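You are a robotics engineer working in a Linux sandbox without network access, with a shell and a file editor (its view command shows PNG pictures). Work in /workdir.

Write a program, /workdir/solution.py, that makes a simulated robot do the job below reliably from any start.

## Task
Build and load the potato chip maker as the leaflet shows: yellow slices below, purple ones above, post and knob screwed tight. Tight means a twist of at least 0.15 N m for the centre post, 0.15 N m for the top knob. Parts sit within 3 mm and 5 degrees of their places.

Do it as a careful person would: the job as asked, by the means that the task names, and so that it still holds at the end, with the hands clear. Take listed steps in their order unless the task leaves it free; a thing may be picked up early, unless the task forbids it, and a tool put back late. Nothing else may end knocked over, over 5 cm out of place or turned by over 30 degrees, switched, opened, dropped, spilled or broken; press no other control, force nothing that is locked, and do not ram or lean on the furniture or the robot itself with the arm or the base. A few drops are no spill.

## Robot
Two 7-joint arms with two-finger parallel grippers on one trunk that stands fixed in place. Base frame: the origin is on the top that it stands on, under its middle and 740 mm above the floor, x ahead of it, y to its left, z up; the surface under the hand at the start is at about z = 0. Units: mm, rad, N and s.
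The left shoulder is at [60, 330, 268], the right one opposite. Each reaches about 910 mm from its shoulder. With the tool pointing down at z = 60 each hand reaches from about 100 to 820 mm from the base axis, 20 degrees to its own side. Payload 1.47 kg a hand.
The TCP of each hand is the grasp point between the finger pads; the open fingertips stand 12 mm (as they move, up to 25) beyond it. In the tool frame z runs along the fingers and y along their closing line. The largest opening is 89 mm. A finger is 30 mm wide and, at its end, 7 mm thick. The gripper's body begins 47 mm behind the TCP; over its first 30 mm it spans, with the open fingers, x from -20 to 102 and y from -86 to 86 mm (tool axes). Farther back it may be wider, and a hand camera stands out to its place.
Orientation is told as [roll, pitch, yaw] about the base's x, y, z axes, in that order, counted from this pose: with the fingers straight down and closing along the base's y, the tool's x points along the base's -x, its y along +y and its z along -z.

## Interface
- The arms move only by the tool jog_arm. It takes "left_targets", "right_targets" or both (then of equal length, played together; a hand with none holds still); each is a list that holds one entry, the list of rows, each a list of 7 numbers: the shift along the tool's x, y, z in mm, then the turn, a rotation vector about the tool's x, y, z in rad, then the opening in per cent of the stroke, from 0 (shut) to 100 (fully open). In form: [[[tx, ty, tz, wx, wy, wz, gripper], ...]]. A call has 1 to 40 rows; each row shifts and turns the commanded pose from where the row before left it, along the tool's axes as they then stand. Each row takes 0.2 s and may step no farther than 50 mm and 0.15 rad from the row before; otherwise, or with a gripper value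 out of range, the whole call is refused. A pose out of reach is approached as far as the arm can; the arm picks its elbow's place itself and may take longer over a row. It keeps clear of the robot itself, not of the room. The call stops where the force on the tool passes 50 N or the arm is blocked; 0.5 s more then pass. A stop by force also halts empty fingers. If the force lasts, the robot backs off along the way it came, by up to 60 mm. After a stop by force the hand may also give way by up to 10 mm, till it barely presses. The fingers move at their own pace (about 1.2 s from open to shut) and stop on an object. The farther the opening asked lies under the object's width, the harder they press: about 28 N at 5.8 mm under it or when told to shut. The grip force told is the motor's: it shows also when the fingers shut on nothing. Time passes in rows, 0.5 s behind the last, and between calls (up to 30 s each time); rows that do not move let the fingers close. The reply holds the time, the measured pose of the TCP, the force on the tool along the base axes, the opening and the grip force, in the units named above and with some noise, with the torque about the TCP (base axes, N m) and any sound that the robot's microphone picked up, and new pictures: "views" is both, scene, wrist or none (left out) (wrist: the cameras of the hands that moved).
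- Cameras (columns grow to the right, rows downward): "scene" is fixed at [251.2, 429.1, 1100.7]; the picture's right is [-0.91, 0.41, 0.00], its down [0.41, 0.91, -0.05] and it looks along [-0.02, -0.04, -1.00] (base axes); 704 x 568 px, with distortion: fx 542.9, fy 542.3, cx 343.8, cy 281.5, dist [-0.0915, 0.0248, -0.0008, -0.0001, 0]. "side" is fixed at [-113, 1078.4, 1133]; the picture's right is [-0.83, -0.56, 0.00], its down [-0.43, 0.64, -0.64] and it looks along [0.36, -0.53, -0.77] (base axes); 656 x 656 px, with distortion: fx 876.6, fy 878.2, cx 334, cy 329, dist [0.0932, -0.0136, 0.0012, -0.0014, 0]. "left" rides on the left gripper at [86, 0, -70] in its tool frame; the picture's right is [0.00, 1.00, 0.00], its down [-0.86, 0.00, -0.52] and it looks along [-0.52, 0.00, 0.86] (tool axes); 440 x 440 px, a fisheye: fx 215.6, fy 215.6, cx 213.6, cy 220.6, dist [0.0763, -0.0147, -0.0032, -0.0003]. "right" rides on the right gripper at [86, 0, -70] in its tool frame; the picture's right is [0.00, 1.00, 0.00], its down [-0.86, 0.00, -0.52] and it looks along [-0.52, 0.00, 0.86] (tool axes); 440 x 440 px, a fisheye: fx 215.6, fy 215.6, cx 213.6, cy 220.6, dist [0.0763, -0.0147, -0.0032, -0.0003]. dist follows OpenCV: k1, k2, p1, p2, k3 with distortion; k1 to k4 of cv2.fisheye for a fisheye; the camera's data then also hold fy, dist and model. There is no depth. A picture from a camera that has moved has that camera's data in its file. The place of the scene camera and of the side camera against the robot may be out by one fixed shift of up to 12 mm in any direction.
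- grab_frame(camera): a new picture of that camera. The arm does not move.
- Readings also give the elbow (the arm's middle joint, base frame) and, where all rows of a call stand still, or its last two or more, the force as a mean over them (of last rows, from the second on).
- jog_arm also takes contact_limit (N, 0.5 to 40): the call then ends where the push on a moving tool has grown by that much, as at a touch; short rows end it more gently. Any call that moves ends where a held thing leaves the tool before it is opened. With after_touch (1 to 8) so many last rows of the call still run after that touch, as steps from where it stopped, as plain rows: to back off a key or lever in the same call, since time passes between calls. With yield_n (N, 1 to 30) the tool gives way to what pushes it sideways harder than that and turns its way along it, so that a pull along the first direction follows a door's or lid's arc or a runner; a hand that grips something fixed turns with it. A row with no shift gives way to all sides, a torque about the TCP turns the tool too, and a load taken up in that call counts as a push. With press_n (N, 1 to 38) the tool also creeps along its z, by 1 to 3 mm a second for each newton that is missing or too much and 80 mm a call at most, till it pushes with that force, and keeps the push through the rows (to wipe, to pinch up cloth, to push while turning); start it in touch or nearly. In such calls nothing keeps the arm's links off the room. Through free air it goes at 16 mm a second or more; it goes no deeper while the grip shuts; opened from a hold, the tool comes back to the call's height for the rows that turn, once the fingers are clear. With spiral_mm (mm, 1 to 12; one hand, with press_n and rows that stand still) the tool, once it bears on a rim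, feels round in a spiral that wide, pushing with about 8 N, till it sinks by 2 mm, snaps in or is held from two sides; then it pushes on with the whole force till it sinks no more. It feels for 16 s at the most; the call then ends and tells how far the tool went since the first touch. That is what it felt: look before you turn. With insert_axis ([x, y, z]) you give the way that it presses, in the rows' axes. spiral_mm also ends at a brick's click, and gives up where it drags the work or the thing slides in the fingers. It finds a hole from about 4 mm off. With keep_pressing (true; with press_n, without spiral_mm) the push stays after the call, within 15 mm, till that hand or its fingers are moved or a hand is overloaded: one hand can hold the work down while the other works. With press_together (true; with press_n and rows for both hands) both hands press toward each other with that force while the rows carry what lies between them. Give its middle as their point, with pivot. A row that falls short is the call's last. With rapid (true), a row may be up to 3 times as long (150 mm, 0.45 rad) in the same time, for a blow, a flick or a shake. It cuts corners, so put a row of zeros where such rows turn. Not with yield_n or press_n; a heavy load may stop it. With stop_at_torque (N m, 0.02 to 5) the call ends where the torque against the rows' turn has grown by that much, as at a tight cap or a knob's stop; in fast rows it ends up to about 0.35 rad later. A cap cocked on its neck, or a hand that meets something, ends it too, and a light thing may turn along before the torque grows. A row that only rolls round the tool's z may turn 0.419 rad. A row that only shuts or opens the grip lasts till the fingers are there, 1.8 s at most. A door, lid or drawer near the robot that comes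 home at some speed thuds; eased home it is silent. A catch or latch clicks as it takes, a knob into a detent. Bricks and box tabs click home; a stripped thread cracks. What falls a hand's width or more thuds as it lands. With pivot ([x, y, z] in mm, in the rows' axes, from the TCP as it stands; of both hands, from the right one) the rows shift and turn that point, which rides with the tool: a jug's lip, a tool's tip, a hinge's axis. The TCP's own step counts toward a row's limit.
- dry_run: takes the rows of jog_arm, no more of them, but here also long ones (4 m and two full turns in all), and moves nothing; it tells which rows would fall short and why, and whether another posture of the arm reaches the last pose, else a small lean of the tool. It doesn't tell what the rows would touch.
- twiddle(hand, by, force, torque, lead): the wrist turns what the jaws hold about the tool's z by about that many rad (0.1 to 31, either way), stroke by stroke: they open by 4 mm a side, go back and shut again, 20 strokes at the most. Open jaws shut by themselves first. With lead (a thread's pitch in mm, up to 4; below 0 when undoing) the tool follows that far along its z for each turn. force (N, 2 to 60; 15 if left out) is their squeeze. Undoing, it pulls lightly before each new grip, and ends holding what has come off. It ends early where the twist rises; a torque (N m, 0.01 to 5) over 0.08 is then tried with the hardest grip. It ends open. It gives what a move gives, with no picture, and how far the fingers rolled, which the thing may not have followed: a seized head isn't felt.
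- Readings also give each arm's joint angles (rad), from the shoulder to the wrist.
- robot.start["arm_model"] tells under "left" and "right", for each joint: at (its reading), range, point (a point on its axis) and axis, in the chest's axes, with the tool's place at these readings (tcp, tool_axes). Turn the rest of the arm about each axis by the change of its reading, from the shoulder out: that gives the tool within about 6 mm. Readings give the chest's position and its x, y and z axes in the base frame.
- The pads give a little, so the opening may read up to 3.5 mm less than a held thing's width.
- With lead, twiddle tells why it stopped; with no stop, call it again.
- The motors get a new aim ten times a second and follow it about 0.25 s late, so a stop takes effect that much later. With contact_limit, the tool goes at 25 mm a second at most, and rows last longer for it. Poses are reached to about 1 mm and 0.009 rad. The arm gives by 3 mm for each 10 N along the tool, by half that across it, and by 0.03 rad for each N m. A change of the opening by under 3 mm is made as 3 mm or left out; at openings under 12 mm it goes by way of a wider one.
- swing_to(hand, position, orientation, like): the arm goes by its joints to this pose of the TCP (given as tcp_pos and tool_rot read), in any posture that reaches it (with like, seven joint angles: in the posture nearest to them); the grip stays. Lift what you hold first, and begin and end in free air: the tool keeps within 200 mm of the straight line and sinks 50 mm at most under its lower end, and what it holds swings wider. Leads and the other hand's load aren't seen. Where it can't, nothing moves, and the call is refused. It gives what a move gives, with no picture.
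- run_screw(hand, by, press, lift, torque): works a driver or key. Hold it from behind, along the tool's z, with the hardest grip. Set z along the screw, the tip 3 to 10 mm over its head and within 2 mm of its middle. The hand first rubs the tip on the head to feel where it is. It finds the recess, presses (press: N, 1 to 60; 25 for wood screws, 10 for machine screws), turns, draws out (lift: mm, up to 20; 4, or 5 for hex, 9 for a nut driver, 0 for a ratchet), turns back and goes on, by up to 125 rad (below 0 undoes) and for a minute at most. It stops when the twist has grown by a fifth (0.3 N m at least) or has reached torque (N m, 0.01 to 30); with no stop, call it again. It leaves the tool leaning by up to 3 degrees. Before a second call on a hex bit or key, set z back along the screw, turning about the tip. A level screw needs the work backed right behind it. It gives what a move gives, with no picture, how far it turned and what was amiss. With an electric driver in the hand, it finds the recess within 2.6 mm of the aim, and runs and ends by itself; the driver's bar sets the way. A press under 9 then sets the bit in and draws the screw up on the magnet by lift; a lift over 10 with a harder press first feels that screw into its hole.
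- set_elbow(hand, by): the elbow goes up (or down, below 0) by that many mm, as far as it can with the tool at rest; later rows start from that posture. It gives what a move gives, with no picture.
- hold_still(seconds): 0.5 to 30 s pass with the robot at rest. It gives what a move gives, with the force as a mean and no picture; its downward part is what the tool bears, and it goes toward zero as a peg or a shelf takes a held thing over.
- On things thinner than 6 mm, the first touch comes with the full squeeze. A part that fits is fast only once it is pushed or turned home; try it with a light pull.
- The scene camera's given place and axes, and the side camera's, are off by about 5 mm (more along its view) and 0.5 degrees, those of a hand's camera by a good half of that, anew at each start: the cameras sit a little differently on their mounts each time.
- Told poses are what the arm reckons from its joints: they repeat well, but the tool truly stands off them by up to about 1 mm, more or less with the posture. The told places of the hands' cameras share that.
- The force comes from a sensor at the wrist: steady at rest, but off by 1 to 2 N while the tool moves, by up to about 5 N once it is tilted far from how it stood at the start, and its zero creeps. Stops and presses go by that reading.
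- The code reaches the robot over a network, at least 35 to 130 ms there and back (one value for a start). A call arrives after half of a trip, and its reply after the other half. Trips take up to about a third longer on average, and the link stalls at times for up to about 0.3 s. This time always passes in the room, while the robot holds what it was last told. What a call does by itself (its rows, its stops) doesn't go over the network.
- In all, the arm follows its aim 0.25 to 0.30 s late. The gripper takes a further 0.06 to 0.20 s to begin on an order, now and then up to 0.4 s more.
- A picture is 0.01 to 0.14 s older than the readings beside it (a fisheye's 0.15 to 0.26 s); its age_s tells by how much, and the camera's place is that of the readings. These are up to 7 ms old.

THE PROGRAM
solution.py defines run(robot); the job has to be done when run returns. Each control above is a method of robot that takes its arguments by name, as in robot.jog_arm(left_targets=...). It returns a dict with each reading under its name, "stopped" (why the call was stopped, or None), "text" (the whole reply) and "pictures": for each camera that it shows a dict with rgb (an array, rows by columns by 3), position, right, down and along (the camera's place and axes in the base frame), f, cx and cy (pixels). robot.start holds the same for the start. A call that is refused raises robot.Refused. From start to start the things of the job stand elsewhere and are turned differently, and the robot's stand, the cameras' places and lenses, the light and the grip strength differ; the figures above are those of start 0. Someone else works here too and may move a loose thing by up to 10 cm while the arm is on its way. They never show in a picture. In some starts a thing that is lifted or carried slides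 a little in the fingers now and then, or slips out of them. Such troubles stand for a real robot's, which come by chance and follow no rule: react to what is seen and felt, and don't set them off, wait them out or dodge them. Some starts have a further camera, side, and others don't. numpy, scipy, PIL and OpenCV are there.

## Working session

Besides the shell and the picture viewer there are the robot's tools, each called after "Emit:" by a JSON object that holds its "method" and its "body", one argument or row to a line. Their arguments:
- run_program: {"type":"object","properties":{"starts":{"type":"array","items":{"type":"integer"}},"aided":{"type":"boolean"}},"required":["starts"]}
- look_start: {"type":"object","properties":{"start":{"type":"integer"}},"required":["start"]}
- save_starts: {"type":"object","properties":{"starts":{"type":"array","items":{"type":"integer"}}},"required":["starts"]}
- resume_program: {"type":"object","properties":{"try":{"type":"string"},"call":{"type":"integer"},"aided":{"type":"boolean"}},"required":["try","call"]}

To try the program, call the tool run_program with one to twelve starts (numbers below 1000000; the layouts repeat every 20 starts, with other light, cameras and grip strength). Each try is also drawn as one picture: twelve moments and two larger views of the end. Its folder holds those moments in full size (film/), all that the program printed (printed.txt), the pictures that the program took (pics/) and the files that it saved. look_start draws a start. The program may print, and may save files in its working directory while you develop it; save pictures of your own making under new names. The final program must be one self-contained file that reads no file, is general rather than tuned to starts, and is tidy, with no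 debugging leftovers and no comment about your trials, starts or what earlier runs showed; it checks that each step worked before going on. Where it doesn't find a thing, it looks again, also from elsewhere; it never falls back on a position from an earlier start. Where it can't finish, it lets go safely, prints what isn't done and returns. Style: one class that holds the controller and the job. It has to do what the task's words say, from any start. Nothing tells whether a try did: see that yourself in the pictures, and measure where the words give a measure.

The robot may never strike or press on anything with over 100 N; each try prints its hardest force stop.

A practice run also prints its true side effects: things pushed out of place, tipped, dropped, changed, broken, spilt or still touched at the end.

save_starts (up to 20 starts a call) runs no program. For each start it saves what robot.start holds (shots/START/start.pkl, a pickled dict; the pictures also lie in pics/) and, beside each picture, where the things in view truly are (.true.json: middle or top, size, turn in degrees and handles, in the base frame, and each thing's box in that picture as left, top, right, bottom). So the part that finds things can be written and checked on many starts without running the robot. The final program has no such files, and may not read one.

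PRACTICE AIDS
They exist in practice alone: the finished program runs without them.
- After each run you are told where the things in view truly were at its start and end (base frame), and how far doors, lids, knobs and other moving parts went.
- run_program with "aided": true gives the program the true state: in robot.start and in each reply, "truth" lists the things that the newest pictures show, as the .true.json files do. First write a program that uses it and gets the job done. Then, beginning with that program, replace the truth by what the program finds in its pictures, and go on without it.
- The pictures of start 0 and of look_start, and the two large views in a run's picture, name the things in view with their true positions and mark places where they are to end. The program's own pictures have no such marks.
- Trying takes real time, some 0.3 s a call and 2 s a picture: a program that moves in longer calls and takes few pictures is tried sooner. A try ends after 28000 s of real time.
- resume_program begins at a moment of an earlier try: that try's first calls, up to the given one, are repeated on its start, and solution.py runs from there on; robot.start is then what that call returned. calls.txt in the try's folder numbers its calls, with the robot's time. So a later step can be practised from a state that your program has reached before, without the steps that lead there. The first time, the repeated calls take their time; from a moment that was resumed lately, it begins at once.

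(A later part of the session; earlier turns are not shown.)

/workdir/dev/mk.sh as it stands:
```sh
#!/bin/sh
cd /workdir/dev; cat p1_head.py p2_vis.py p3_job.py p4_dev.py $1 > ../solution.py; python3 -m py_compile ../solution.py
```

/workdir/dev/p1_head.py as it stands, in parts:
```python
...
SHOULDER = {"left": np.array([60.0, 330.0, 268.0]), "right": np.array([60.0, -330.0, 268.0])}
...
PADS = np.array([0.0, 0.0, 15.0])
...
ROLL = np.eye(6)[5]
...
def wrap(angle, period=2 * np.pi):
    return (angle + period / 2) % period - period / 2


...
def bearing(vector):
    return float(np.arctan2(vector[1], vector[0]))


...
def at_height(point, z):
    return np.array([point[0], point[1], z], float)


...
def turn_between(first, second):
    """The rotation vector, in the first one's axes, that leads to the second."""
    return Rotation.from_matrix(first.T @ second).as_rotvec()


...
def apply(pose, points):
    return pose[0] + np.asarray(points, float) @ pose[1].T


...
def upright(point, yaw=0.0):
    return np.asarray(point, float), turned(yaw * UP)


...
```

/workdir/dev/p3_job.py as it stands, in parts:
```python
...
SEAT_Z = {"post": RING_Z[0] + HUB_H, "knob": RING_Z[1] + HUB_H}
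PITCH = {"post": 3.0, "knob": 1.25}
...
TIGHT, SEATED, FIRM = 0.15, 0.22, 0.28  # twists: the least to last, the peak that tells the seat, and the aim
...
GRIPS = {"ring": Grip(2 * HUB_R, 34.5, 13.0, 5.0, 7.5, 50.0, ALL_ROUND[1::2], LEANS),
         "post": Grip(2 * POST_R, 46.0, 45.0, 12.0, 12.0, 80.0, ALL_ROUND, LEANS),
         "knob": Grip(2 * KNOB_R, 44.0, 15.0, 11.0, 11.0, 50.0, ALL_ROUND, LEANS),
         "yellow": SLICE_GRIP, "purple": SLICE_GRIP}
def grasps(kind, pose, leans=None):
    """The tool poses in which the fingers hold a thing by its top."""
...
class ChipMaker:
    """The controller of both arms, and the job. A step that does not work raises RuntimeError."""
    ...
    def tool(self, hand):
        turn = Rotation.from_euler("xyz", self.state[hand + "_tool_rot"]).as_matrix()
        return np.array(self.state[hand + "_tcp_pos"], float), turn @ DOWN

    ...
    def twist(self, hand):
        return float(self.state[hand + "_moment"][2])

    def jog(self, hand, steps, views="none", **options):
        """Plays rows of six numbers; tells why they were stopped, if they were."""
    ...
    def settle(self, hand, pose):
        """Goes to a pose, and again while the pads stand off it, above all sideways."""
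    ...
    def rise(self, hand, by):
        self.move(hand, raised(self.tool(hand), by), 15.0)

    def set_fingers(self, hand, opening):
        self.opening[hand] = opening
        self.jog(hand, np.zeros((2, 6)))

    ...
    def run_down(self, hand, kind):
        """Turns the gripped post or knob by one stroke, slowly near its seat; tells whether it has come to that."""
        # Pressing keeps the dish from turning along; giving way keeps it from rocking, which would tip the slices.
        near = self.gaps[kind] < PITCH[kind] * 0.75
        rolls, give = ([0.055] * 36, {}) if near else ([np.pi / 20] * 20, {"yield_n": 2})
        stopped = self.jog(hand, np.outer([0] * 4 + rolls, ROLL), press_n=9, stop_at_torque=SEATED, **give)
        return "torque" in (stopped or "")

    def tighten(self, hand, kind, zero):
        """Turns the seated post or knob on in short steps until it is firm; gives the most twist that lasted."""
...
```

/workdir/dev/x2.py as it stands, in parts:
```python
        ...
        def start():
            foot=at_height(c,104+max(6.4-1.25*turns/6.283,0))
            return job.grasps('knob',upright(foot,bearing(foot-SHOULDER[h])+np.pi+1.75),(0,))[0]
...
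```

```bash
cd /workdir; ls runs | tail -12; grep -n -i "stroke\|twist\|tilt\|roll=" runs/110_start923/printed.txt | head -80; ls runs/110_start923; cat dev/h_end.py; cat dev/p4_dev.py
```

```text
106_start919
107_start919
108_start919
109_start919
110_start919
110_start920
110_start921
110_start922
110_start923
110_start926
110_start927
110_start931
c001.pkl
c002.pkl
c007.pkl
c010.pkl
c018.pkl
c024.pkl
c036.pkl
c037.pkl
c040.pkl
c042.pkl
c045.pkl
c055.pkl
c063.pkl
c071.pkl
c079.pkl
c090.pkl
c099.pkl
c110.pkl
c121.pkl
c132.pkl
c140.pkl
c151.pkl
c162.pkl
c166.pkl
c170.pkl
c181.pkl
c187.pkl
c195.pkl
c198.pkl
c200.pkl
c253.pkl
c257.pkl
c260.pkl
c263.pkl
c274.pkl
c280.pkl
c291.pkl
c294.pkl
c298.pkl
c306.pkl
c312.pkl
c321.pkl
c324.pkl
c326.pkl
c427.pkl
c430.pkl
c432.pkl
c435.pkl
c443.pkl
c454.pkl
c462.pkl
c470.pkl
c479.pkl
c487.pkl
c498.pkl
c500.pkl
c503.pkl
c512.pkl
c521.pkl
c532.pkl
c542.pkl
c552.pkl
c559.pkl
calls.txt
film
film.png
log.txt
pics
printed.txt
s000.pkl
s001.pkl
s002.pkl
s036.pkl
s057.pkl
s073.pkl
s093.pkl
s115.pkl
s134.pkl
s156.pkl
s162.pkl
s253.pkl
s257.pkl
s291.pkl
s427.pkl
s448.pkl
s464.pkl
s482.pkl
s495.pkl
s515.pkl
s536.pkl
s554.pkl
s559.pkl
s562.pkl
solution.py


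def dev_hook(job):
    spy = job.robot
    def truth():
        seen = {}
        for camera in [c for c in ('scene', 'side', 'left', 'right') if c in spy.start['pictures']]:
            for t in spy.r.grab_frame(camera=camera)['truth']: seen[t['name'][:6], round(t['centre'][0] / 8), round(t['centre'][1] / 8), t['centre'][2]] = t
        return list(seen.values())
    def summary(tag):
        T = truth()
        print(tag, 'yellow', [t['tilt'] for t in T if 'yellow' in t['name']], 'purple', [t['tilt'] for t in T if 'purple' in t['name'] and t['centre'][2] > 60],
              [(t['name'][-4:], *map(int, t['centre']), int(t['yaw'])) for t in T if t['name'][-4:] in ('dish', 'knob', 'ring') and t['centre'][2] > 15])
    def watch(s, name, k, d):
        if name == 'jog_arm' and ('press_n' in k or job.gaps and not job.held and not job.filled[1]):
            hand = 'left' if 'left_targets' in k else 'right'
            rows = np.array(k[hand + '_targets'][0])
            if abs(rows[:, 5].sum()) > 0.02 and d[hand + '_tcp_pos'][2] < 150:
                print(f'[{s.n}] {hand} n={len(rows)} roll={rows[:, 5].sum():.2f} tcp={d[hand + "_tcp_pos"]} F={d[hand + "_contact_force"]} M={d[hand + "_moment"]}', file=s.f)
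    spy.watch = watch
    screw_on, run = job.screw_on, job.run
    def screw(kind):
        screw_on(kind); summary(kind)
    def whole():
        run(); summary('end')
    job.screw_on, job.run = screw, whole
    screw.__name__ = 'screw_on'


# ---- development wrapper (not part of the final program)
import pickle, time, traceback, json
class Spy:
    def __init__(s, robot):
        s.r = robot; s.start = robot.start; s.Refused = robot.Refused; s.n = 0; s.f = open('log.txt', 'w', buffering=1); s.t = 0; s.npic = 0; s.watch = None; s.tr = {}
    def __getattr__(s, name):
        def call(**k):
            s.n += 1
            try: d = getattr(s.r, name)(**k)
            except s.Refused as e:
                print(f'[{s.n}] REFUSED', name, e, file=s.f); raise
            s.t = d.get('time', s.t)
            extra = {a: b for a, b in d.items() if not a.startswith(('left', 'right', 'chest', 'stopped ', 'stops so', 'head')) and a not in ('text', 'pictures', 'time', 'truth', 'taken') and b}
            if extra: print(f'[{s.n} {s.t}]   {name}', str(extra).replace('''; the commanded pose now lies on the row's line, as far along as the tool got''', '')[:300], file=s.f)
            if d.get('pictures'):
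                e = dict(d); e['pictures'] = {c: dict(p, rgb=cv2.imencode('.png', p['rgb'])[1]) for c, p in d['pictures'].items()}
                pickle.dump(e, open(f'c{s.n:03d}.pkl', 'wb'))
                for t in d.get('truth') or []:
                    key = (t['name'], tuple(t['centre']), t.get('yaw'))
                    if False:
                        s.tr[key] = 1; print('      truth', t['name'], t['centre'], t.get('yaw'), t.get('tilt'), file=s.f)
            if s.watch: s.watch(s, name, k, d)
            return d
        return call
def run(robot):
    spy = Spy(robot); np.set_printoptions(suppress=True, precision=2, linewidth=250)
    def log(self, *w):
        if str(w[0]) in ('STEP','slice down'): pickle.dump({k: v for k, v in self.__dict__.items() if k not in ('robot', 'state') and not callable(v)}, open(f's{spy.n:03d}.pkl', 'wb'))
        print(f'[{spy.n} {spy.t}]', *[round(x, 2) if isinstance(x, float) else x for x in w], file=spy.f)
    ChipMaker.log = log
    job = ChipMaker(spy)
    if 'dev_hook' in globals(): dev_hook(job)
    try: job.run()
    except Exception: traceback.print_exc(file=spy.f); print('CRASH', traceback.format_exc()[-300:])
    print('cpu', round(time.process_time()), file=spy.f)
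```

```bash
cd /workdir; cat runs/110_start923/printed.txt | cut -c1-300; grep -n "stroke\|twist\|roll=\|STEP\|torque" runs/110_start923/log.txt | cut -c1-220 | sed -n '40,140p'
```

```text
The post is tight at 0.30 N m.
post yellow [8, 8, 8, 8, 8, 9] purple [] [('dish', 284, 331, 21, -132), ('ring', 284, 332, 19, -29)]
The knob is tight at 0.30 N m.
knob yellow [8, 8, 8, 11, 9, 8] purple [] [('dish', 284, 332, 21, -132), ('ring', 284, 332, 95, -86), ('ring', 284, 333, 19, -29), ('knob', 284, 332, 118, 110)]
Setback: the purple slice slipped out of the fingers.
end yellow [8, 8, 8, 11, 9, 8] purple [8, 8, 8, 8, 8, 8] [('dish', 284, 332, 21, -132), ('ring', 284, 332, 95, -86), ('ring', 284, 333, 19, -29), ('knob', 284, 332, 118, 110)]
162:[329] left n=24 roll=3.14 tcp=[283.1, 331.1, 140.3] F=[2.2, -0.7, 6.9] M=[-0.14, 0.04, 0.02]
163:[329 491.0] stroke 3.14 [283.16 331.31 125.75] 28.0 0.0 []
164:[331] left n=9 roll=-3.14 tcp=[281.5, 330.5, 144.0] F=[0.3, 0.8, -0.1] M=[-0.14, 0.05, -0.02]
165:[335] left n=24 roll=3.14 tcp=[283.1, 331.3, 139.6] F=[-0.8, 0.2, 9.5] M=[-0.28, -0.11, 0.01]
166:[335 503.7] stroke 3.14 [283.26 331.25 124.85] 27.6 0.0 []
167:[337] left n=9 roll=-3.14 tcp=[281.3, 331.3, 142.1] F=[0.3, 0.7, 0.2] M=[-0.11, 0.04, -0.01]
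168:[341] left n=24 roll=3.14 tcp=[283.3, 331.5, 139.1] F=[0.7, 0.4, 9.3] M=[-0.33, 0.26, 0.01]
169:[341 516.6] stroke 3.14 [283.35 331.28 124.45] 27.8 -0.01 []
170:[343] left n=9 roll=-3.14 tcp=[281.6, 331.1, 142.2] F=[0.0, 0.9, -0.2] M=[-0.15, 0.01, -0.01]
171:[349] left n=24 roll=3.14 tcp=[283.4, 331.7, 138.1] F=[-0.7, 0.9, 8.9] M=[-0.26, -0.02, 0.01]
172:[349 530.8] stroke 3.13 [283.35 331.33 123.5 ] 28.5 0.0 []
173:[351] left n=9 roll=-3.13 tcp=[281.6, 331.1, 141.3] F=[-0.1, 0.6, -0.1] M=[-0.11, 0.0, -0.01]
174:[357] left n=24 roll=3.14 tcp=[283.1, 330.8, 137.7] F=[-3.1, -1.5, 11.0] M=[-0.12, 0.2, 0.01]
175:[357 545.0] stroke 3.14 [283.2  331.37 123.1 ] 27.9 0.0 []
176:[359] left n=9 roll=-3.14 tcp=[281.2, 331.7, 141.1] F=[0.6, 1.1, -0.3] M=[-0.18, 0.11, -0.02]
177:[363] left n=24 roll=3.14 tcp=[282.9, 331.1, 137.2] F=[1.4, -0.3, 9.3] M=[-0.06, 0.3, 0.01]
178:[363 557.7] stroke 3.14 [282.99 331.27 122.6 ] 28.0 -0.01 []
179:[365] left n=9 roll=-3.14 tcp=[281.3, 331.9, 140.8] F=[0.5, 1.0, 0.1] M=[-0.15, 0.08, -0.02]
180:[370] left n=24 roll=3.14 tcp=[283.2, 331.8, 136.6] F=[1.3, -0.3, 7.7] M=[-0.14, 0.09, 0.0]
181:[370 571.2] stroke 3.14 [283.26 331.39 121.9 ] 27.9 -0.01 []
182:[372] left n=9 roll=-3.14 tcp=[280.8, 331.2, 140.0] F=[0.3, 1.4, 0.2] M=[-0.24, 0.08, -0.02]
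183:[378] left n=24 roll=3.14 tcp=[283.2, 331.5, 135.9] F=[0.2, 0.2, 9.2] M=[-0.35, 0.18, 0.02]
184:[378 585.4] stroke 3.14 [283.2  331.51 121.3 ] 27.6 -0.02 []
185:[380] left n=9 roll=-3.14 tcp=[281.1, 331.4, 139.4] F=[0.5, 1.2, -0.2] M=[-0.2, 0.09, -0.02]
186:[386] left n=24 roll=3.14 tcp=[283.3, 330.8, 135.4] F=[1.1, 0.2, 6.9] M=[-0.36, 0.15, 0.01]
187:[386 599.6] stroke 3.13 [283.25 331.34 120.65] 28.9 -0.03 []
188:[388] left n=9 roll=-3.13 tcp=[281.7, 331.4, 138.9] F=[0.7, 1.2, 0.2] M=[-0.21, 0.12, -0.01]
189:[392] left n=24 roll=3.14 tcp=[283.0, 331.7, 134.8] F=[2.1, 0.0, 6.6] M=[-0.22, 0.23, 0.02]
190:[392 612.5] stroke 3.14 [283.22 331.38 120.3 ] 27.7 -0.01 []
191:[394] left n=9 roll=-3.14 tcp=[280.8, 331.2, 139.0] F=[0.6, 1.2, -0.5] M=[-0.21, 0.09, -0.02]
192:[400] left n=24 roll=3.14 tcp=[283.1, 330.6, 133.3] F=[-1.3, -0.5, 8.0] M=[-0.28, 0.06, 0.03]
193:[400 627.2] stroke 3.14 [283.15 331.41 118.7 ] 27.6 0.0 []
194:[402] left n=9 roll=-3.14 tcp=[281.4, 330.6, 136.4] F=[-0.1, 0.8, -0.3] M=[-0.15, 0.0, -0.02]
195:[408] left n=40 roll=1.98 tcp=[283.6, 331.2, 133.2] F=[-3.6, -3.2, 9.2] M=[-0.12, 0.15, 0.01]
196:[408 644.6] stroke 1.98 [283.28 331.42 118.35] 28.3 -0.01 []
197:[410] left n=9 roll=-1.98 tcp=[283.4, 331.1, 137.0] F=[0.1, 1.1, -0.3] M=[-0.2, 0.04, -0.01]
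198:[414 659.7]   jog_arm {'stopped': 'stopped in row 29 (left hand): the torque grew by the amount asked; the commanded pose is now the measured one'}
199:[414] left n=40 roll=1.98 tcp=[283.4, 331.3, 132.7] F=[-0.8, 2.1, 0.3] M=[-0.22, 0.03, -0.07]
200:[414 659.7] stroke 1.33 [283.43 331.15 117.8 ] 27.3 -0.02 []
201:[416] left n=9 roll=-1.33 tcp=[283.8, 331.5, 140.7] F=[-0.1, 1.2, -0.4] M=[-0.21, 0.0, -0.01]
202:[421] left n=1 roll=0.07 tcp=[283.3, 330.4, 132.7] F=[-8.1, -0.9, 8.7] M=[-0.18, 0.1, 0.16]
203:[421 668.8] twist 0.17 [-8.1, -0.9, 8.7] 132.7
204:[422] left n=1 roll=0.07 tcp=[283.2, 330.3, 132.5] F=[-7.5, 0.2, 8.8] M=[-0.18, 0.14, 0.19]
205:[422 669.6] twist 0.2 [-7.5, 0.2, 8.8] 132.5
206:[423] left n=1 roll=0.07 tcp=[283.1, 330.4, 132.4] F=[-7.8, 1.0, 8.8] M=[-0.19, 0.07, 0.24]
207:[423 670.4] twist 0.25 [-7.8, 1.0, 8.8] 132.4
208:[424] left n=1 roll=0.07 tcp=[283.1, 330.5, 132.4] F=[-7.5, 0.9, 8.9] M=[-0.2, 0.09, 0.29]
209:[424 671.1] twist 0.3 [-7.5, 0.9, 8.9] 132.4
210:[424 671.1] stroke 0.28 [283.14 330.78 117.6 ] 27.8 -0.01 [0.3]
213:[427 675.1] STEP load 1
245:[495 772.7] STEP load 1
272:[559 864.0] STEP put_back
273:[559 864.0] STEP park left
274:[562 869.4] STEP park right
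```

```bash
cd /workdir; cat dev/x_tip4.py; cat dev/_tilt.py; sed -n '395,432p' runs/110_start923/calls.txt | cut -c1-200; wc -l runs/110_start923/calls.txt; head -5 runs/110_start923/calls.txt | cut -c1-200
```

```text
def run(robot):
    np.set_printoptions(suppress=True, precision=1, linewidth=250)
    job = ChipMaker(robot); hand = "left"
    job.opening[hand] = 37.6
    force = lambda: np.array(job.state[hand + "_contact_force"])
    out = open('out.txt', 'w')
    def report(tag, look=True):
        seen = {}
        for camera in ('side', 'right') * look:
            for t in robot.grab_frame(camera=camera)['truth']: seen[t['name'][:6], tuple(t['centre'])] = t['yaw'], t['tilt']
        d = job.state
        print(tag, np.array(d[hand + "_tcp_pos"]), force(), d[hand + "_moment"], [v[1] for k, v in seen.items() if k[0] == 'yellow'], [(k[1][:2], v) for k, v in seen.items() if k[0] == 'drip d'][:1], [(k[1][2], v[0]) for k, v in seen.items() if k[0] in ('top kn', 'slotte') and k[1][2] > 80], file=out)
    yaw = bearing(np.array([323.0, 250, 0]) - SHOULDER[hand]) - np.pi / 2
    middle, gap = np.array([322.8, 249.8, 0]), 7.5
    for n, off in enumerate([(-1.2, 0), (0, 0), (2, 0), (0, 0), (-2, 1), (0, 0), (0, -2), (0, 0), (1.6, 0), (0, 0), (0, 0), (0, 0), (0, 0)]):
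        pose = grasps("knob", upright(at_height(middle, SEAT_Z["knob"] + gap), yaw))[0]
        job.settle(hand, compose(pose, upright([*off, 0]))); zero = force()
        job.set_fingers(hand, 0.0); before = job.tool(hand)
        job.jog(hand, np.outer([0] * WAIT + [np.pi / 20] * 20, ROLL), stop_at_torque=SEATED, **OPT); report(f'{off} rolled')
        gap -= 0.625
        middle = (apply(before, PADS) + apply(job.tool(hand), PADS)) / 2
        t = lambda: f"{apply(job.tool(hand), PADS)} lean {np.degrees(slant(-job.tool(hand)[1][:, 2])):.1f} F {force()}"
        print('    before', apply(before, PADS), 'after', t(), 'rolled', round(wrap(turn_between(before[1], job.tool(hand)[1])[2] - 2) + 2, 2), job.state['stopped'], file=out)
        job.set_fingers(hand, 37.6); print('    opened', t(), file=out)
        job.jog(hand, [[0, 0, -8, 0, 0, 0]] + [ROLL * -np.pi / 8] * 8); print('    back', t(), file=out)
    report('end')
    job.rise(hand, 50)
def run(robot):
    seen = {}
    for camera in ("scene", "side", "right", "left"):
        for t in robot.grab_frame(camera=camera)["truth"]:
            seen[t["name"][:6], tuple(t["centre"])] = t["yaw"], t["tilt"]
    print([(k, v) for k, v in seen.items() if k[0] in ("yellow", "drip d")])
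395 607.1 s jog_arm
396 612.5 s jog_arm
397 614.5 s jog_arm
398 616.9 s jog_arm
399 617.7 s jog_arm
400 618.5 s jog_arm
401 619.5 s jog_arm
402 620.2 s jog_arm
403 621.8 s jog_arm
404 627.2 s jog_arm
405 629.0 s jog_arm
406 631.4 s jog_arm
407 632.1 s jog_arm
408 632.9 s jog_arm
409 633.7 s jog_arm
410 634.5 s jog_arm
411 636.0 s jog_arm
412 644.6 s jog_arm
413 646.4 s jog_arm
414 648.8 s jog_arm
415 649.6 s jog_arm
416 650.3 s jog_arm
417 652.3 s jog_arm
418 659.7 s jog_arm
419 661.1 s jog_arm
420 663.6 s jog_arm
421 664.3 s jog_arm
422 665.1 s jog_arm
423 666.7 s jog_arm
424 668.0 s jog_arm
425 668.8 s jog_arm
426 669.6 s jog_arm
427 670.4 s jog_arm
428 671.1 s jog_arm
429 672.9 s jog_arm
430 674.3 s jog_arm
431 675.1 s jog_arm
432 675.2 s grab_frame
574 runs/110_start923/calls.txt
1 0.8 s jog_arm
2 1.6 s jog_arm
3 6.9 s swing_to
4 8.6 s swing_to
5 10.5 s swing_to
```

```bash
cd /workdir; cat > dev/x_tip5.py <<'EOF'


def run(robot):
    np.set_printoptions(suppress=True, precision=1, linewidth=250)
    job = ChipMaker(robot); hand = "left"
    job.opening[hand] = 44
    force = lambda: np.array(job.state[hand + "_contact_force"])
    def report(tag, look=True):
        seen = {}
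        for camera in [c for c in ('side', 'scene', 'right', 'left') if c in robot.start['pictures'] or c != 'side'] * look:
            try: T = robot.grab_frame(camera=camera)['truth']
            except robot.Refused: continue
            for t in T: seen[t['name'][:6], tuple(t['centre'])] = t['yaw'], t['tilt']
        d = job.state
        print(tag, np.array(d[hand + "_tcp_pos"]), force(), d[hand + "_moment"], [v[1] for k, v in seen.items() if k[0] == 'yellow'], [(k[1][:2], v) for k, v in seen.items() if k[0] == 'drip d'][:1], [(k[1][2], v[0]) for k, v in seen.items() if k[0] in ('top kn', 'slotte') and k[1][2] > 80])
    report('start')
    yaw = bearing(np.array([283.0, 331, 0]) - SHOULDER[hand]) - np.pi / 2
    middle = np.array([283.15, 331.41, 0]); job.gaps = {"post": 0, "knob": 7.5 - 11 * 0.625}
    kind, seated, twists = "knob", False, []
    for _ in range(8):
            job.settle(hand, grasps(kind, upright(at_height(middle, SEAT_Z[kind] + job.gaps[kind]), yaw))[0])
            zero = job.twist(hand)
            job.set_fingers(hand, 0.0)
            before = job.tool(hand)
            report('gripped', False)
            twists = [*twists, job.tighten(hand, kind, zero)] if seated else []
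            seated = twists[-1] > TIGHT / 2 if twists else job.run_down(hand, kind)
            rolled = wrap(turn_between(before[1], job.tool(hand)[1])[2] - 2) + 2
            middle = (apply(before, PADS) + apply(job.tool(hand), PADS)) / 2
            job.gaps[kind] = max(job.gaps[kind] - PITCH[kind] * rolled / (2 * np.pi), 0.0)
            report(f'rolled {rolled:.2f} {twists}')
            job.set_fingers(hand, GRIPS[kind].opening)
            if len(twists) == 3 or max(twists, default=0) >= FIRM:
                break
            job.jog(hand, [[0, 0, -8, 0, 0, 0]] + [ROLL * -rolled / 8] * 8)
    report('opened')
    job.rise(hand, 50)
    report('end')
EOF
sh dev/mk.sh x_tip5.py
```

```text
(no output)
```

Emit:
{"method": "resume_program", "body": {
  "try": "110_start923",
  "call": 406,
  "aided": true
}}

```text
start 923: the program ran to its end; ended at 674 s after 40 calls; force stops 0; side effects: none; picture: runs/111_start923/film.png
truly, at the start (base frame, mm): drip dish middle [284.0, 331.0, 21.0], turned -132.0 degrees; slotted ring middle [180.0, -161.0, 13.0], turned -89.0 degrees; yellow potato slice middle [178.0, 624.0, 28.0], turned -96.0 degrees; yellow potato slice middle [222.0, 619.0, 28.0], turned -96.0 degrees; yellow potato slice middle [266.0, 615.0, 28.0], turned -96.0 degrees; yellow potato slice middle [309.0, 610.0, 28.0], turned -96.0 degrees; yellow potato slice middle [353.0, 606.0, 28.0], turned -96.0 degrees; yellow potato slice middle [397.0, 601.0, 28.0], turned -96.0 degrees; slotted ring middle [329.0, -68.0, 13.0], turned -89.0 degrees; purple potato slice middle [186.0, 703.0, 28.0], turned -96.0 degrees; purple potato slice middle [230.0, 699.0, 28.0], turned -96.0 degrees; purple potato slice middle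 [274.0, 694.0, 28.0], turned -96.0 degrees; purple potato slice middle [318.0, 690.0, 28.0], turned -96.0 degrees; purple potato slice middle [361.0, 685.0, 28.0], turned -96.0 degrees; purple potato slice middle [405.0, 681.0, 28.0], turned -96.0 degrees; centre post middle [346.0, -198.0, 49.0], turned 91.0 degrees
truly, at the end (base frame, mm): drip dish middle [284.0, 331.0, 21.0], turned -131.0 degrees; slotted ring middle [284.0, 332.0, 95.0], turned -86.0 degrees; yellow potato slice middle [328.0, 308.0, 35.0], turned 152.0 degrees; yellow potato slice middle [327.0, 359.0, 35.0], turned -149.0 degrees; yellow potato slice middle [282.0, 382.0, 35.0], turned -89.0 degrees; yellow potato slice middle [287.0, 281.0, 35.0], turned 90.0 degrees; yellow potato slice middle [239.0, 358.0, 35.0], turned 151.0 degrees; yellow potato slice middle [239.0, 305.0, 35.0], turned -149.0 degrees; slotted ring middle [284.0, 332.0, 19.0], turned -29.0 degrees; purple potato slice middle [186.0, 703.0, 28.0], turned -96.0 degrees; purple potato slice middle [230.0, 699.0, 28.0], turned -96.0 degrees; purple potato slice middle [274.0, 694.0, 28.0], turned -96.0 degrees; purple potato slice middle [318.0, 690.0, 28.0], turned -96.0 degrees; purple potato slice middle [361.0, 685.0, 28.0], turned -96.0 degrees; purple potato slice middle [405.0, 681.0, 28.0], turned -96.0 degrees; centre post middle [284.0, 331.0, 72.0], turned 139.0 degrees
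start [281.4 330.8 136.4] [-0.1  0.8 -0.3] [-0.15, 0.0, -0.02] [8, 8, 8, 11, 9, 8] [((284.0, 331.0), (-132.0, 0))] [(95.0, -83.0)]
gripped [283.3 331.3 134.2] [-1.2  1.1  0.2] [-0.2, 0.04, -0.03] [] [] []
rolled 1.98 [] [283.3 331.4 133.5] [-4.8  1.8  6.8] [-0.2, 0.1, 0.01] [8, 8, 8, 11, 9, 8] [((284.0, 331.0), (-132.0, 0))] [(95.0, -83.0)]
gripped [283.2 331.5 133.4] [-0.9  0.8  0.2] [-0.11, 0.08, -0.02] [] [] []
rolled 1.33 [] [283.5 331.4 133.1] [-0.8  2.2  0.1] [-0.21, 0.02, -0.06] [8, 8, 8, 11, 9, 8] [((284.0, 331.0), (-131.0, 0))] [(95.0, -83.0)]
gripped [283.5 331.4 133.8] [0.8 1.5 0.1] [-0.21, 0.01, -0.01] [] [] []
rolled 0.27 [0.29] [283.5 331.  133.5] [-3.5  1.8  7.7] [-0.18, 0.11, 0.29] [8, 8, 8, 11, 9, 8] [((284.0, 331.0), (-131.0, 0))] [(95.0, -86.0)]
opened [283.4 331.  133.5] [0.3 1.3 0.1] [-0.22, 0.06, -0.01] [8, 8, 8, 11, 9, 8] [((284.0, 331.0), (-131.0, 0))] [(95.0, -86.0)]
end [283.6 331.5 179.8] [ 0.2  1.1 -0.3] [-0.19, 0.04, -0.01] [8, 8, 8, 11, 9, 8] [((284.0, 331.0), (-131.0, 0))] [(95.0, -86.0)]
```

```bash
cd /workdir; sed -n '130,163p' runs/110_start923/log.txt | cut -c1-220; cp dev/_tilt.py solution.py
```

```text
[274 409.0] confirm dish [282.9 331.5  -0. ] 0.0 0.34 0.96
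[276 413.7]   jog_arm {'stopped': "stopped in row 16 (left hand): the force on the tool changed by as much as was asked"}
[277 415.1]   jog_arm {'stopped': "stopped in row 4 (left hand): the force on the tool changed by as much as was asked"}
[277 415.1] lower 8.74 0.0 [ 0.13  0.07 -8.74]
[277 415.1] tip ring 0.74 [0.1, 0.9, 0.2]
[280 417.6] in hand ring [0.3 0.  0.2] [ 0.4 -0.  -0. ] 0.69 0.89
[280 417.6] confirm dish [282.8 331.5  -0. ] 0.0 0.35 0.84
[285 424.8]   jog_arm {'stopped': "stopped in row 15 (left hand): the force on the tool changed by as much as was asked"}
[286 426.3]   jog_arm {'stopped': "stopped in row 4 (left hand): the force on the tool changed by as much as was asked"}
[286 426.3] lower 3.0 -0.1 [ 0.67  0.41 -3.1 ]
[286 426.3] slip on ring 0.1 [ 0.66  0.41 -0.1 ] [-0.3, 0.7, 0.6]
[291 432.2] see ring 1 [283.1 332.   86.1] -23.4 1.0 0.82
[291 432.2] leans [None, None, None, None, None, None]
[291 432.2] STEP screw_on knob
[298 443.8] confirm knob [162.7 -30.6   3.4] 0.0 1.0 0.95
[300 446.8] grab knob left miss [-0.  -0.6 -0. ] [1.241, 0.099, 0.051, 2.595, -0.005, 0.447, 0.768]
[301 448.4] width 28.0 27.9 [0.4, 0.8, 0.1]
[306 454.5] in hand knob [ 0.6 -0.  -0.9] [ 0.  -0.2 -0. ] 0.47 0.86
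[306 454.5] see ring 1 [283.7 332.   86.3] -23.2 0.7 0.89
[308 459.5]   jog_arm {'stopped': "stopped in row 17 (left hand): the force on the tool changed by as much as was asked"}
[309 460.9]   jog_arm {'stopped': "stopped in row 4 (left hand): the force on the tool changed by as much as was asked"}
[309 460.9] lower 7.27 0.0 [ 0.23 -0.01 -7.27]
[309 460.9] tip knob -0.73 [0.5, 0.9, 0.3]
[312 463.5] in hand knob [ 0.5 -0.  -0.9] [ 0.  -0.1  0. ] 0.47 0.86
[312 463.5] see ring 1 [283.3 331.9  86.4] -23.2 0.7 0.93
[317 470.1]   jog_arm {'stopped': "stopped in row 12 (left hand): the force on the tool changed by as much as was asked"}
[318 471.1]   jog_arm {'stopped': "stopped in row 3 (left hand): the force on the tool changed by as much as was asked"}
[318 471.1] lower 2.3 0.0 [-0.3   0.43 -2.3 ]
[318 471.1] slip on knob -0.7 [-0.29  0.42  0.7 ] [0.6, 0.4, 0.4]
[321 474.7] confirm dish [281.9 331.6   0. ] 0.0 1.0 0.96
[321 474.7] stands [282.   331.58 109.32] 1.0 0.95
[325] left n=11 roll=-1.57 tcp=[281.7, 330.9, 143.4] F=[0.5, 0.7, -0.1] M=[-0.12, 0.07, -0.01]
[329] left n=24 roll=3.14 tcp=[283.1, 331.1, 140.3] F=[2.2, -0.7, 6.9] M=[-0.14, 0.04, 0.02]
[329 491.0] stroke 3.14 [283.16 331.31 125.75] 28.0 0.0 []
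```

Emit:
{"method": "resume_program", "body": {
  "try": "110_start923",
  "call": 331,
  "aided": true
}}

```text
start 923: the program ran to its end; ended at 484 s after 4 calls; force stops 0; side effects: none; picture: runs/112_start923/film.png
truly, at the start (base frame, mm): drip dish middle [284.0, 331.0, 21.0], turned -132.0 degrees; slotted ring middle [180.0, -161.0, 13.0], turned -89.0 degrees; yellow potato slice middle [178.0, 624.0, 28.0], turned -96.0 degrees; yellow potato slice middle [222.0, 619.0, 28.0], turned -96.0 degrees; yellow potato slice middle [266.0, 615.0, 28.0], turned -96.0 degrees; yellow potato slice middle [309.0, 610.0, 28.0], turned -96.0 degrees; yellow potato slice middle [353.0, 606.0, 28.0], turned -96.0 degrees; yellow potato slice middle [397.0, 601.0, 28.0], turned -96.0 degrees; slotted ring middle [329.0, -68.0, 13.0], turned -89.0 degrees; purple potato slice middle [186.0, 703.0, 28.0], turned -96.0 degrees; purple potato slice middle [230.0, 699.0, 28.0], turned -96.0 degrees; purple potato slice middle [274.0, 694.0, 28.0], turned -96.0 degrees; purple potato slice middle [318.0, 690.0, 28.0], turned -96.0 degrees; purple potato slice middle [361.0, 685.0, 28.0], turned -96.0 degrees; purple potato slice middle [405.0, 681.0, 28.0], turned -96.0 degrees; centre post middle [346.0, -198.0, 49.0], turned 91.0 degrees
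truly, at the end (base frame, mm): drip dish middle [283.0, 331.0, 21.0], turned -132.0 degrees; slotted ring middle [284.0, 332.0, 95.0], turned -83.0 degrees; yellow potato slice middle [327.0, 308.0, 35.0], turned 152.0 degrees; yellow potato slice middle [327.0, 359.0, 35.0], turned -149.0 degrees; yellow potato slice middle [282.0, 382.0, 35.0], turned -89.0 degrees; yellow potato slice middle [287.0, 281.0, 35.0], turned 90.0 degrees; yellow potato slice middle [239.0, 358.0, 35.0], turned 151.0 degrees; yellow potato slice middle [239.0, 305.0, 35.0], turned -149.0 degrees; slotted ring middle [284.0, 332.0, 19.0], turned -29.0 degrees; purple potato slice middle [186.0, 703.0, 28.0], turned -96.0 degrees; purple potato slice middle [230.0, 699.0, 28.0], turned -96.0 degrees; purple potato slice middle [274.0, 694.0, 28.0], turned -96.0 degrees; purple potato slice middle [318.0, 690.0, 28.0], turned -96.0 degrees; purple potato slice middle [361.0, 685.0, 28.0], turned -96.0 degrees; purple potato slice middle [405.0, 681.0, 28.0], turned -96.0 degrees; top knob middle [283.0, 331.0, 125.0], turned 121.0 degrees
[(('drip d', (283.0, 331.0, 21.0)), (-132.0, 0)), (('yellow', (327.0, 308.0, 35.0)), (152.0, 8)), (('yellow', (327.0, 359.0, 35.0)), (-149.0, 8)), (('yellow', (282.0, 382.0, 35.0)), (-89.0, 8)), (('yellow', (287.0, 281.0, 35.0)), (90.0, 11)), (('yellow', (239.0, 358.0, 35.0)), (151.0, 9)), (('yellow', (239.0, 305.0, 35.0)), (-149.0, 8))]
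```

```bash
cd /workdir; sed -n '108,131p' runs/110_start923/log.txt | cut -c1-220; sed -n '250,300p' runs/110_start923/calls.txt | tr '\n' ';'
```

```text
[242] left n=40 roll=1.98 tcp=[283.2, 330.9, 86.5] F=[-0.2, 1.0, 1.2] M=[-0.17, -0.03, -0.26]
[242 366.0] stroke 1.29 [283.39 330.55  71.9 ] 27.8 -0.01 []
[244] left n=9 roll=-1.29 tcp=[283.0, 330.7, 94.8] F=[0.4, 0.8, -0.5] M=[-0.13, 0.06, -0.01]
[248] left n=1 roll=0.03 tcp=[283.5, 330.7, 85.8] F=[-4.7, 0.1, 8.6] M=[-0.13, 0.1, 0.22]
[248 374.5] twist 0.23 [-4.7, 0.1, 8.6] 85.8
[249] left n=1 roll=0.03 tcp=[283.5, 330.6, 85.7] F=[-4.6, -0.7, 8.0] M=[-0.11, 0.1, 0.26]
[249 375.3] twist 0.27 [-4.6, -0.7, 8.0] 85.7
[250] left n=1 roll=0.03 tcp=[283.6, 330.8, 85.7] F=[-4.0, 0.0, 8.5] M=[-0.19, 0.28, 0.29]
[250 376.0] twist 0.3 [-4.0, 0.0, 8.5] 85.7
[250 376.0] stroke 0.08 [283.48 330.81  70.9 ] 27.6 -0.01 [0.3]
[253 380.6] confirm dish [282.3 330.3   0. ] 0.0 0.94 1.0
[253 380.6] stands [282.49 330.4   28.16] 1.0 0.84
[253 380.6] STEP load 0
[257 385.5] see ring 0 [282.2 331.6  10.2] 31.4 1.0 0.77
[257 385.5] leans [-0.009, -0.013, 0.022, 0.009, 0.009, 0.031]
[257 385.5] STEP put_ring 1
[260 391.2] search ring [(array([ 176.7, -158.9,    3.2]), 1.0, 0.87)]
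[260 391.2] search knob [(array([160.7, -28.5,   3. ]), 1.0, 1.0)]
[263 395.4] confirm ring [ 180.2 -160.2    4.4] -28.9 0.85 0.83
[268 400.9] grab ring left miss [-0.4  0.2 -0.3] [1.302, 0.408, 0.031, 2.107, -0.026, 0.627, 1.368]
[269 402.5] width 30.0 28.0 [0.3, 0.6, 0.0]
[274 409.0] in hand ring [0.3 0.  0.3] [ 0.4 -0.1  0.2] 0.69 0.89
[274 409.0] confirm dish [282.9 331.5  -0. ] 0.0 0.34 0.96
[276 413.7]   jog_arm {'stopped': "stopped in row 16 (left hand): the force on the tool changed by as much as was asked"}
250 376.0 s jog_arm;251 378.1 s jog_arm;252 379.8 s jog_arm;253 380.6 s jog_arm;254 380.7 s grab_frame;255 380.8 s grab_frame;256 380.8 s grab_frame;257 380.9 s grab_frame;258 382.2 s jog_arm;259 383.7 s swing_to;260 384.7 s jog_arm;261 385.5 s jog_arm;262 386.6 s jog_arm;263 389.7 s swing_to;264 391.2 s jog_arm;265 393.0 s swing_to;266 394.7 s jog_arm;267 395.4 s jog_arm;268 396.2 s jog_arm;269 397.1 s jog_arm;270 397.8 s jog_arm;271 398.6 s jog_arm;272 400.9 s jog_arm;273 402.5 s jog_arm;274 403.7 s jog_arm;275 405.1 s jog_arm;276 407.5 s swing_to;277 408.3 s jog_arm;278 409.0 s jog_arm;279 409.9 s jog_arm;280 413.7 s jog_arm;281 415.1 s jog_arm;282 416.1 s jog_arm;283 416.8 s jog_arm;284 417.6 s jog_arm;285 418.7 s jog_arm;286 419.5 s jog_arm;287 420.2 s jog_arm;288 421.0 s jog_arm;289 424.8 s jog_arm;290 426.3 s jog_arm;291 427.4 s jog_arm;292 428.8 s jog_arm;293 430.2 s jog_arm;294 431.4 s swing_to;295 432.2 s jog_arm;296 436.1 s swing_to;297 437.6 s jog_arm;298 438.3 s jog_arm;299 439.3 s jog_arm;300 441.8 s swing_to;
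```

Emit:
{"method": "resume_program", "body": {
  "try": "110_start923",
  "call": 295,
  "aided": true
}}

```text
start 923: the program ran to its end; ended at 432 s after 4 calls; force stops 0; side effects: none; picture: runs/113_start923/film.png
truly, at the start (base frame, mm): drip dish middle [284.0, 331.0, 21.0], turned -132.0 degrees; slotted ring middle [180.0, -161.0, 13.0], turned -89.0 degrees; yellow potato slice middle [178.0, 624.0, 28.0], turned -96.0 degrees; yellow potato slice middle [222.0, 619.0, 28.0], turned -96.0 degrees; yellow potato slice middle [266.0, 615.0, 28.0], turned -96.0 degrees; yellow potato slice middle [309.0, 610.0, 28.0], turned -96.0 degrees; yellow potato slice middle [353.0, 606.0, 28.0], turned -96.0 degrees; yellow potato slice middle [397.0, 601.0, 28.0], turned -96.0 degrees; slotted ring middle [329.0, -68.0, 13.0], turned -89.0 degrees; purple potato slice middle [186.0, 703.0, 28.0], turned -96.0 degrees; purple potato slice middle [230.0, 699.0, 28.0], turned -96.0 degrees; purple potato slice middle [274.0, 694.0, 28.0], turned -96.0 degrees; purple potato slice middle [318.0, 690.0, 28.0], turned -96.0 degrees; purple potato slice middle [361.0, 685.0, 28.0], turned -96.0 degrees; purple potato slice middle [405.0, 681.0, 28.0], turned -96.0 degrees; centre post middle [346.0, -198.0, 49.0], turned 91.0 degrees
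truly, at the end (base frame, mm): drip dish middle [284.0, 331.0, 21.0], turned -132.0 degrees; slotted ring middle [284.0, 331.0, 95.0], turned -83.0 degrees; yellow potato slice middle [328.0, 308.0, 35.0], turned 152.0 degrees; yellow potato slice middle [327.0, 359.0, 35.0], turned -149.0 degrees; yellow potato slice middle [282.0, 382.0, 35.0], turned -89.0 degrees; yellow potato slice middle [284.0, 281.0, 35.0], turned 91.0 degrees; yellow potato slice middle [238.0, 355.0, 35.0], turned 152.0 degrees; yellow potato slice middle [239.0, 305.0, 35.0], turned -149.0 degrees; slotted ring middle [284.0, 332.0, 19.0], turned -29.0 degrees; purple potato slice middle [186.0, 703.0, 28.0], turned -96.0 degrees; purple potato slice middle [230.0, 699.0, 28.0], turned -96.0 degrees; purple potato slice middle [274.0, 694.0, 28.0], turned -96.0 degrees; purple potato slice middle [318.0, 690.0, 28.0], turned -96.0 degrees; purple potato slice middle [361.0, 685.0, 28.0], turned -96.0 degrees; purple potato slice middle [405.0, 681.0, 28.0], turned -96.0 degrees; centre post middle [284.0, 331.0, 72.0], turned 142.0 degrees
[(('drip d', (284.0, 331.0, 21.0)), (-132.0, 0)), (('yellow', (328.0, 308.0, 35.0)), (152.0, 8)), (('yellow', (327.0, 359.0, 35.0)), (-149.0, 8)), (('yellow', (282.0, 382.0, 35.0)), (-89.0, 8)), (('yellow', (284.0, 281.0, 35.0)), (91.0, 8)), (('yellow', (238.0, 355.0, 35.0)), (152.0, 8)), (('yellow', (239.0, 305.0, 35.0)), (-149.0, 9))]
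```

Emit:
{"method": "resume_program", "body": {
  "try": "110_start923",
  "call": 316,
  "aided": true
}}

```text
start 923: the program ran to its end; ended at 464 s after 4 calls; force stops 0; side effects: ch knob is still touched; picture: runs/114_start923/film.png
truly, at the start (base frame, mm): drip dish middle [284.0, 331.0, 21.0], turned -132.0 degrees; slotted ring middle [180.0, -161.0, 13.0], turned -89.0 degrees; yellow potato slice middle [178.0, 624.0, 28.0], turned -96.0 degrees; yellow potato slice middle [222.0, 619.0, 28.0], turned -96.0 degrees; yellow potato slice middle [266.0, 615.0, 28.0], turned -96.0 degrees; yellow potato slice middle [309.0, 610.0, 28.0], turned -96.0 degrees; yellow potato slice middle [353.0, 606.0, 28.0], turned -96.0 degrees; yellow potato slice middle [397.0, 601.0, 28.0], turned -96.0 degrees; slotted ring middle [329.0, -68.0, 13.0], turned -89.0 degrees; purple potato slice middle [186.0, 703.0, 28.0], turned -96.0 degrees; purple potato slice middle [230.0, 699.0, 28.0], turned -96.0 degrees; purple potato slice middle [274.0, 694.0, 28.0], turned -96.0 degrees; purple potato slice middle [318.0, 690.0, 28.0], turned -96.0 degrees; purple potato slice middle [361.0, 685.0, 28.0], turned -96.0 degrees; purple potato slice middle [405.0, 681.0, 28.0], turned -96.0 degrees; centre post middle [346.0, -198.0, 49.0], turned 91.0 degrees
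truly, at the end (base frame, mm): drip dish middle [284.0, 331.0, 21.0], turned -132.0 degrees; slotted ring middle [284.0, 331.0, 95.0], turned -83.0 degrees; yellow potato slice middle [328.0, 308.0, 35.0], turned 152.0 degrees; yellow potato slice middle [327.0, 359.0, 35.0], turned -149.0 degrees; yellow potato slice middle [282.0, 382.0, 35.0], turned -89.0 degrees; yellow potato slice middle [284.0, 281.0, 35.0], turned 91.0 degrees; yellow potato slice middle [238.0, 355.0, 35.0], turned 152.0 degrees; yellow potato slice middle [239.0, 305.0, 35.0], turned -149.0 degrees; slotted ring middle [284.0, 332.0, 19.0], turned -29.0 degrees; purple potato slice middle [186.0, 703.0, 28.0], turned -96.0 degrees; purple potato slice middle [230.0, 699.0, 28.0], turned -96.0 degrees; purple potato slice middle [274.0, 694.0, 28.0], turned -96.0 degrees; purple potato slice middle [318.0, 690.0, 28.0], turned -96.0 degrees; purple potato slice middle [361.0, 685.0, 28.0], turned -96.0 degrees; purple potato slice middle [405.0, 681.0, 28.0], turned -96.0 degrees; centre post middle [284.0, 331.0, 72.0], turned 142.0 degrees
[(('drip d', (284.0, 331.0, 21.0)), (-132.0, 0)), (('yellow', (328.0, 308.0, 35.0)), (152.0, 8)), (('yellow', (327.0, 359.0, 35.0)), (-149.0, 8)), (('yellow', (282.0, 382.0, 35.0)), (-89.0, 8)), (('yellow', (284.0, 281.0, 35.0)), (91.0, 8)), (('yellow', (238.0, 355.0, 35.0)), (152.0, 8)), (('yellow', (239.0, 305.0, 35.0)), (-149.0, 9))]
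```

Emit:
{"method": "resume_program", "body": {
  "try": "110_start923",
  "call": 325,
  "aided": true
}}

```text
start 923: the program ran to its end; ended at 475 s after 4 calls; force stops 0; side effects: none; picture: runs/115_start923/film.png
truly, at the start (base frame, mm): drip dish middle [284.0, 331.0, 21.0], turned -132.0 degrees; slotted ring middle [180.0, -161.0, 13.0], turned -89.0 degrees; yellow potato slice middle [178.0, 624.0, 28.0], turned -96.0 degrees; yellow potato slice middle [222.0, 619.0, 28.0], turned -96.0 degrees; yellow potato slice middle [266.0, 615.0, 28.0], turned -96.0 degrees; yellow potato slice middle [309.0, 610.0, 28.0], turned -96.0 degrees; yellow potato slice middle [353.0, 606.0, 28.0], turned -96.0 degrees; yellow potato slice middle [397.0, 601.0, 28.0], turned -96.0 degrees; slotted ring middle [329.0, -68.0, 13.0], turned -89.0 degrees; purple potato slice middle [186.0, 703.0, 28.0], turned -96.0 degrees; purple potato slice middle [230.0, 699.0, 28.0], turned -96.0 degrees; purple potato slice middle [274.0, 694.0, 28.0], turned -96.0 degrees; purple potato slice middle [318.0, 690.0, 28.0], turned -96.0 degrees; purple potato slice middle [361.0, 685.0, 28.0], turned -96.0 degrees; purple potato slice middle [405.0, 681.0, 28.0], turned -96.0 degrees; centre post middle [346.0, -198.0, 49.0], turned 91.0 degrees
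truly, at the end (base frame, mm): drip dish middle [283.0, 331.0, 21.0], turned -132.0 degrees; slotted ring middle [284.0, 332.0, 95.0], turned -83.0 degrees; yellow potato slice middle [327.0, 308.0, 35.0], turned 152.0 degrees; yellow potato slice middle [327.0, 359.0, 35.0], turned -149.0 degrees; yellow potato slice middle [282.0, 382.0, 35.0], turned -89.0 degrees; yellow potato slice middle [287.0, 281.0, 35.0], turned 90.0 degrees; yellow potato slice middle [239.0, 358.0, 35.0], turned 151.0 degrees; yellow potato slice middle [239.0, 305.0, 35.0], turned -149.0 degrees; slotted ring middle [284.0, 332.0, 19.0], turned -29.0 degrees; purple potato slice middle [186.0, 703.0, 28.0], turned -96.0 degrees; purple potato slice middle [230.0, 699.0, 28.0], turned -96.0 degrees; purple potato slice middle [274.0, 694.0, 28.0], turned -96.0 degrees; purple potato slice middle [318.0, 690.0, 28.0], turned -96.0 degrees; purple potato slice middle [361.0, 685.0, 28.0], turned -96.0 degrees; purple potato slice middle [405.0, 681.0, 28.0], turned -96.0 degrees; top knob middle [283.0, 331.0, 125.0], turned 121.0 degrees
[(('drip d', (283.0, 331.0, 21.0)), (-132.0, 0)), (('yellow', (327.0, 308.0, 35.0)), (152.0, 8)), (('yellow', (327.0, 359.0, 35.0)), (-149.0, 8)), (('yellow', (282.0, 382.0, 35.0)), (-89.0, 8)), (('yellow', (287.0, 281.0, 35.0)), (90.0, 11)), (('yellow', (239.0, 358.0, 35.0)), (151.0, 9)), (('yellow', (239.0, 305.0, 35.0)), (-149.0, 8))]
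```

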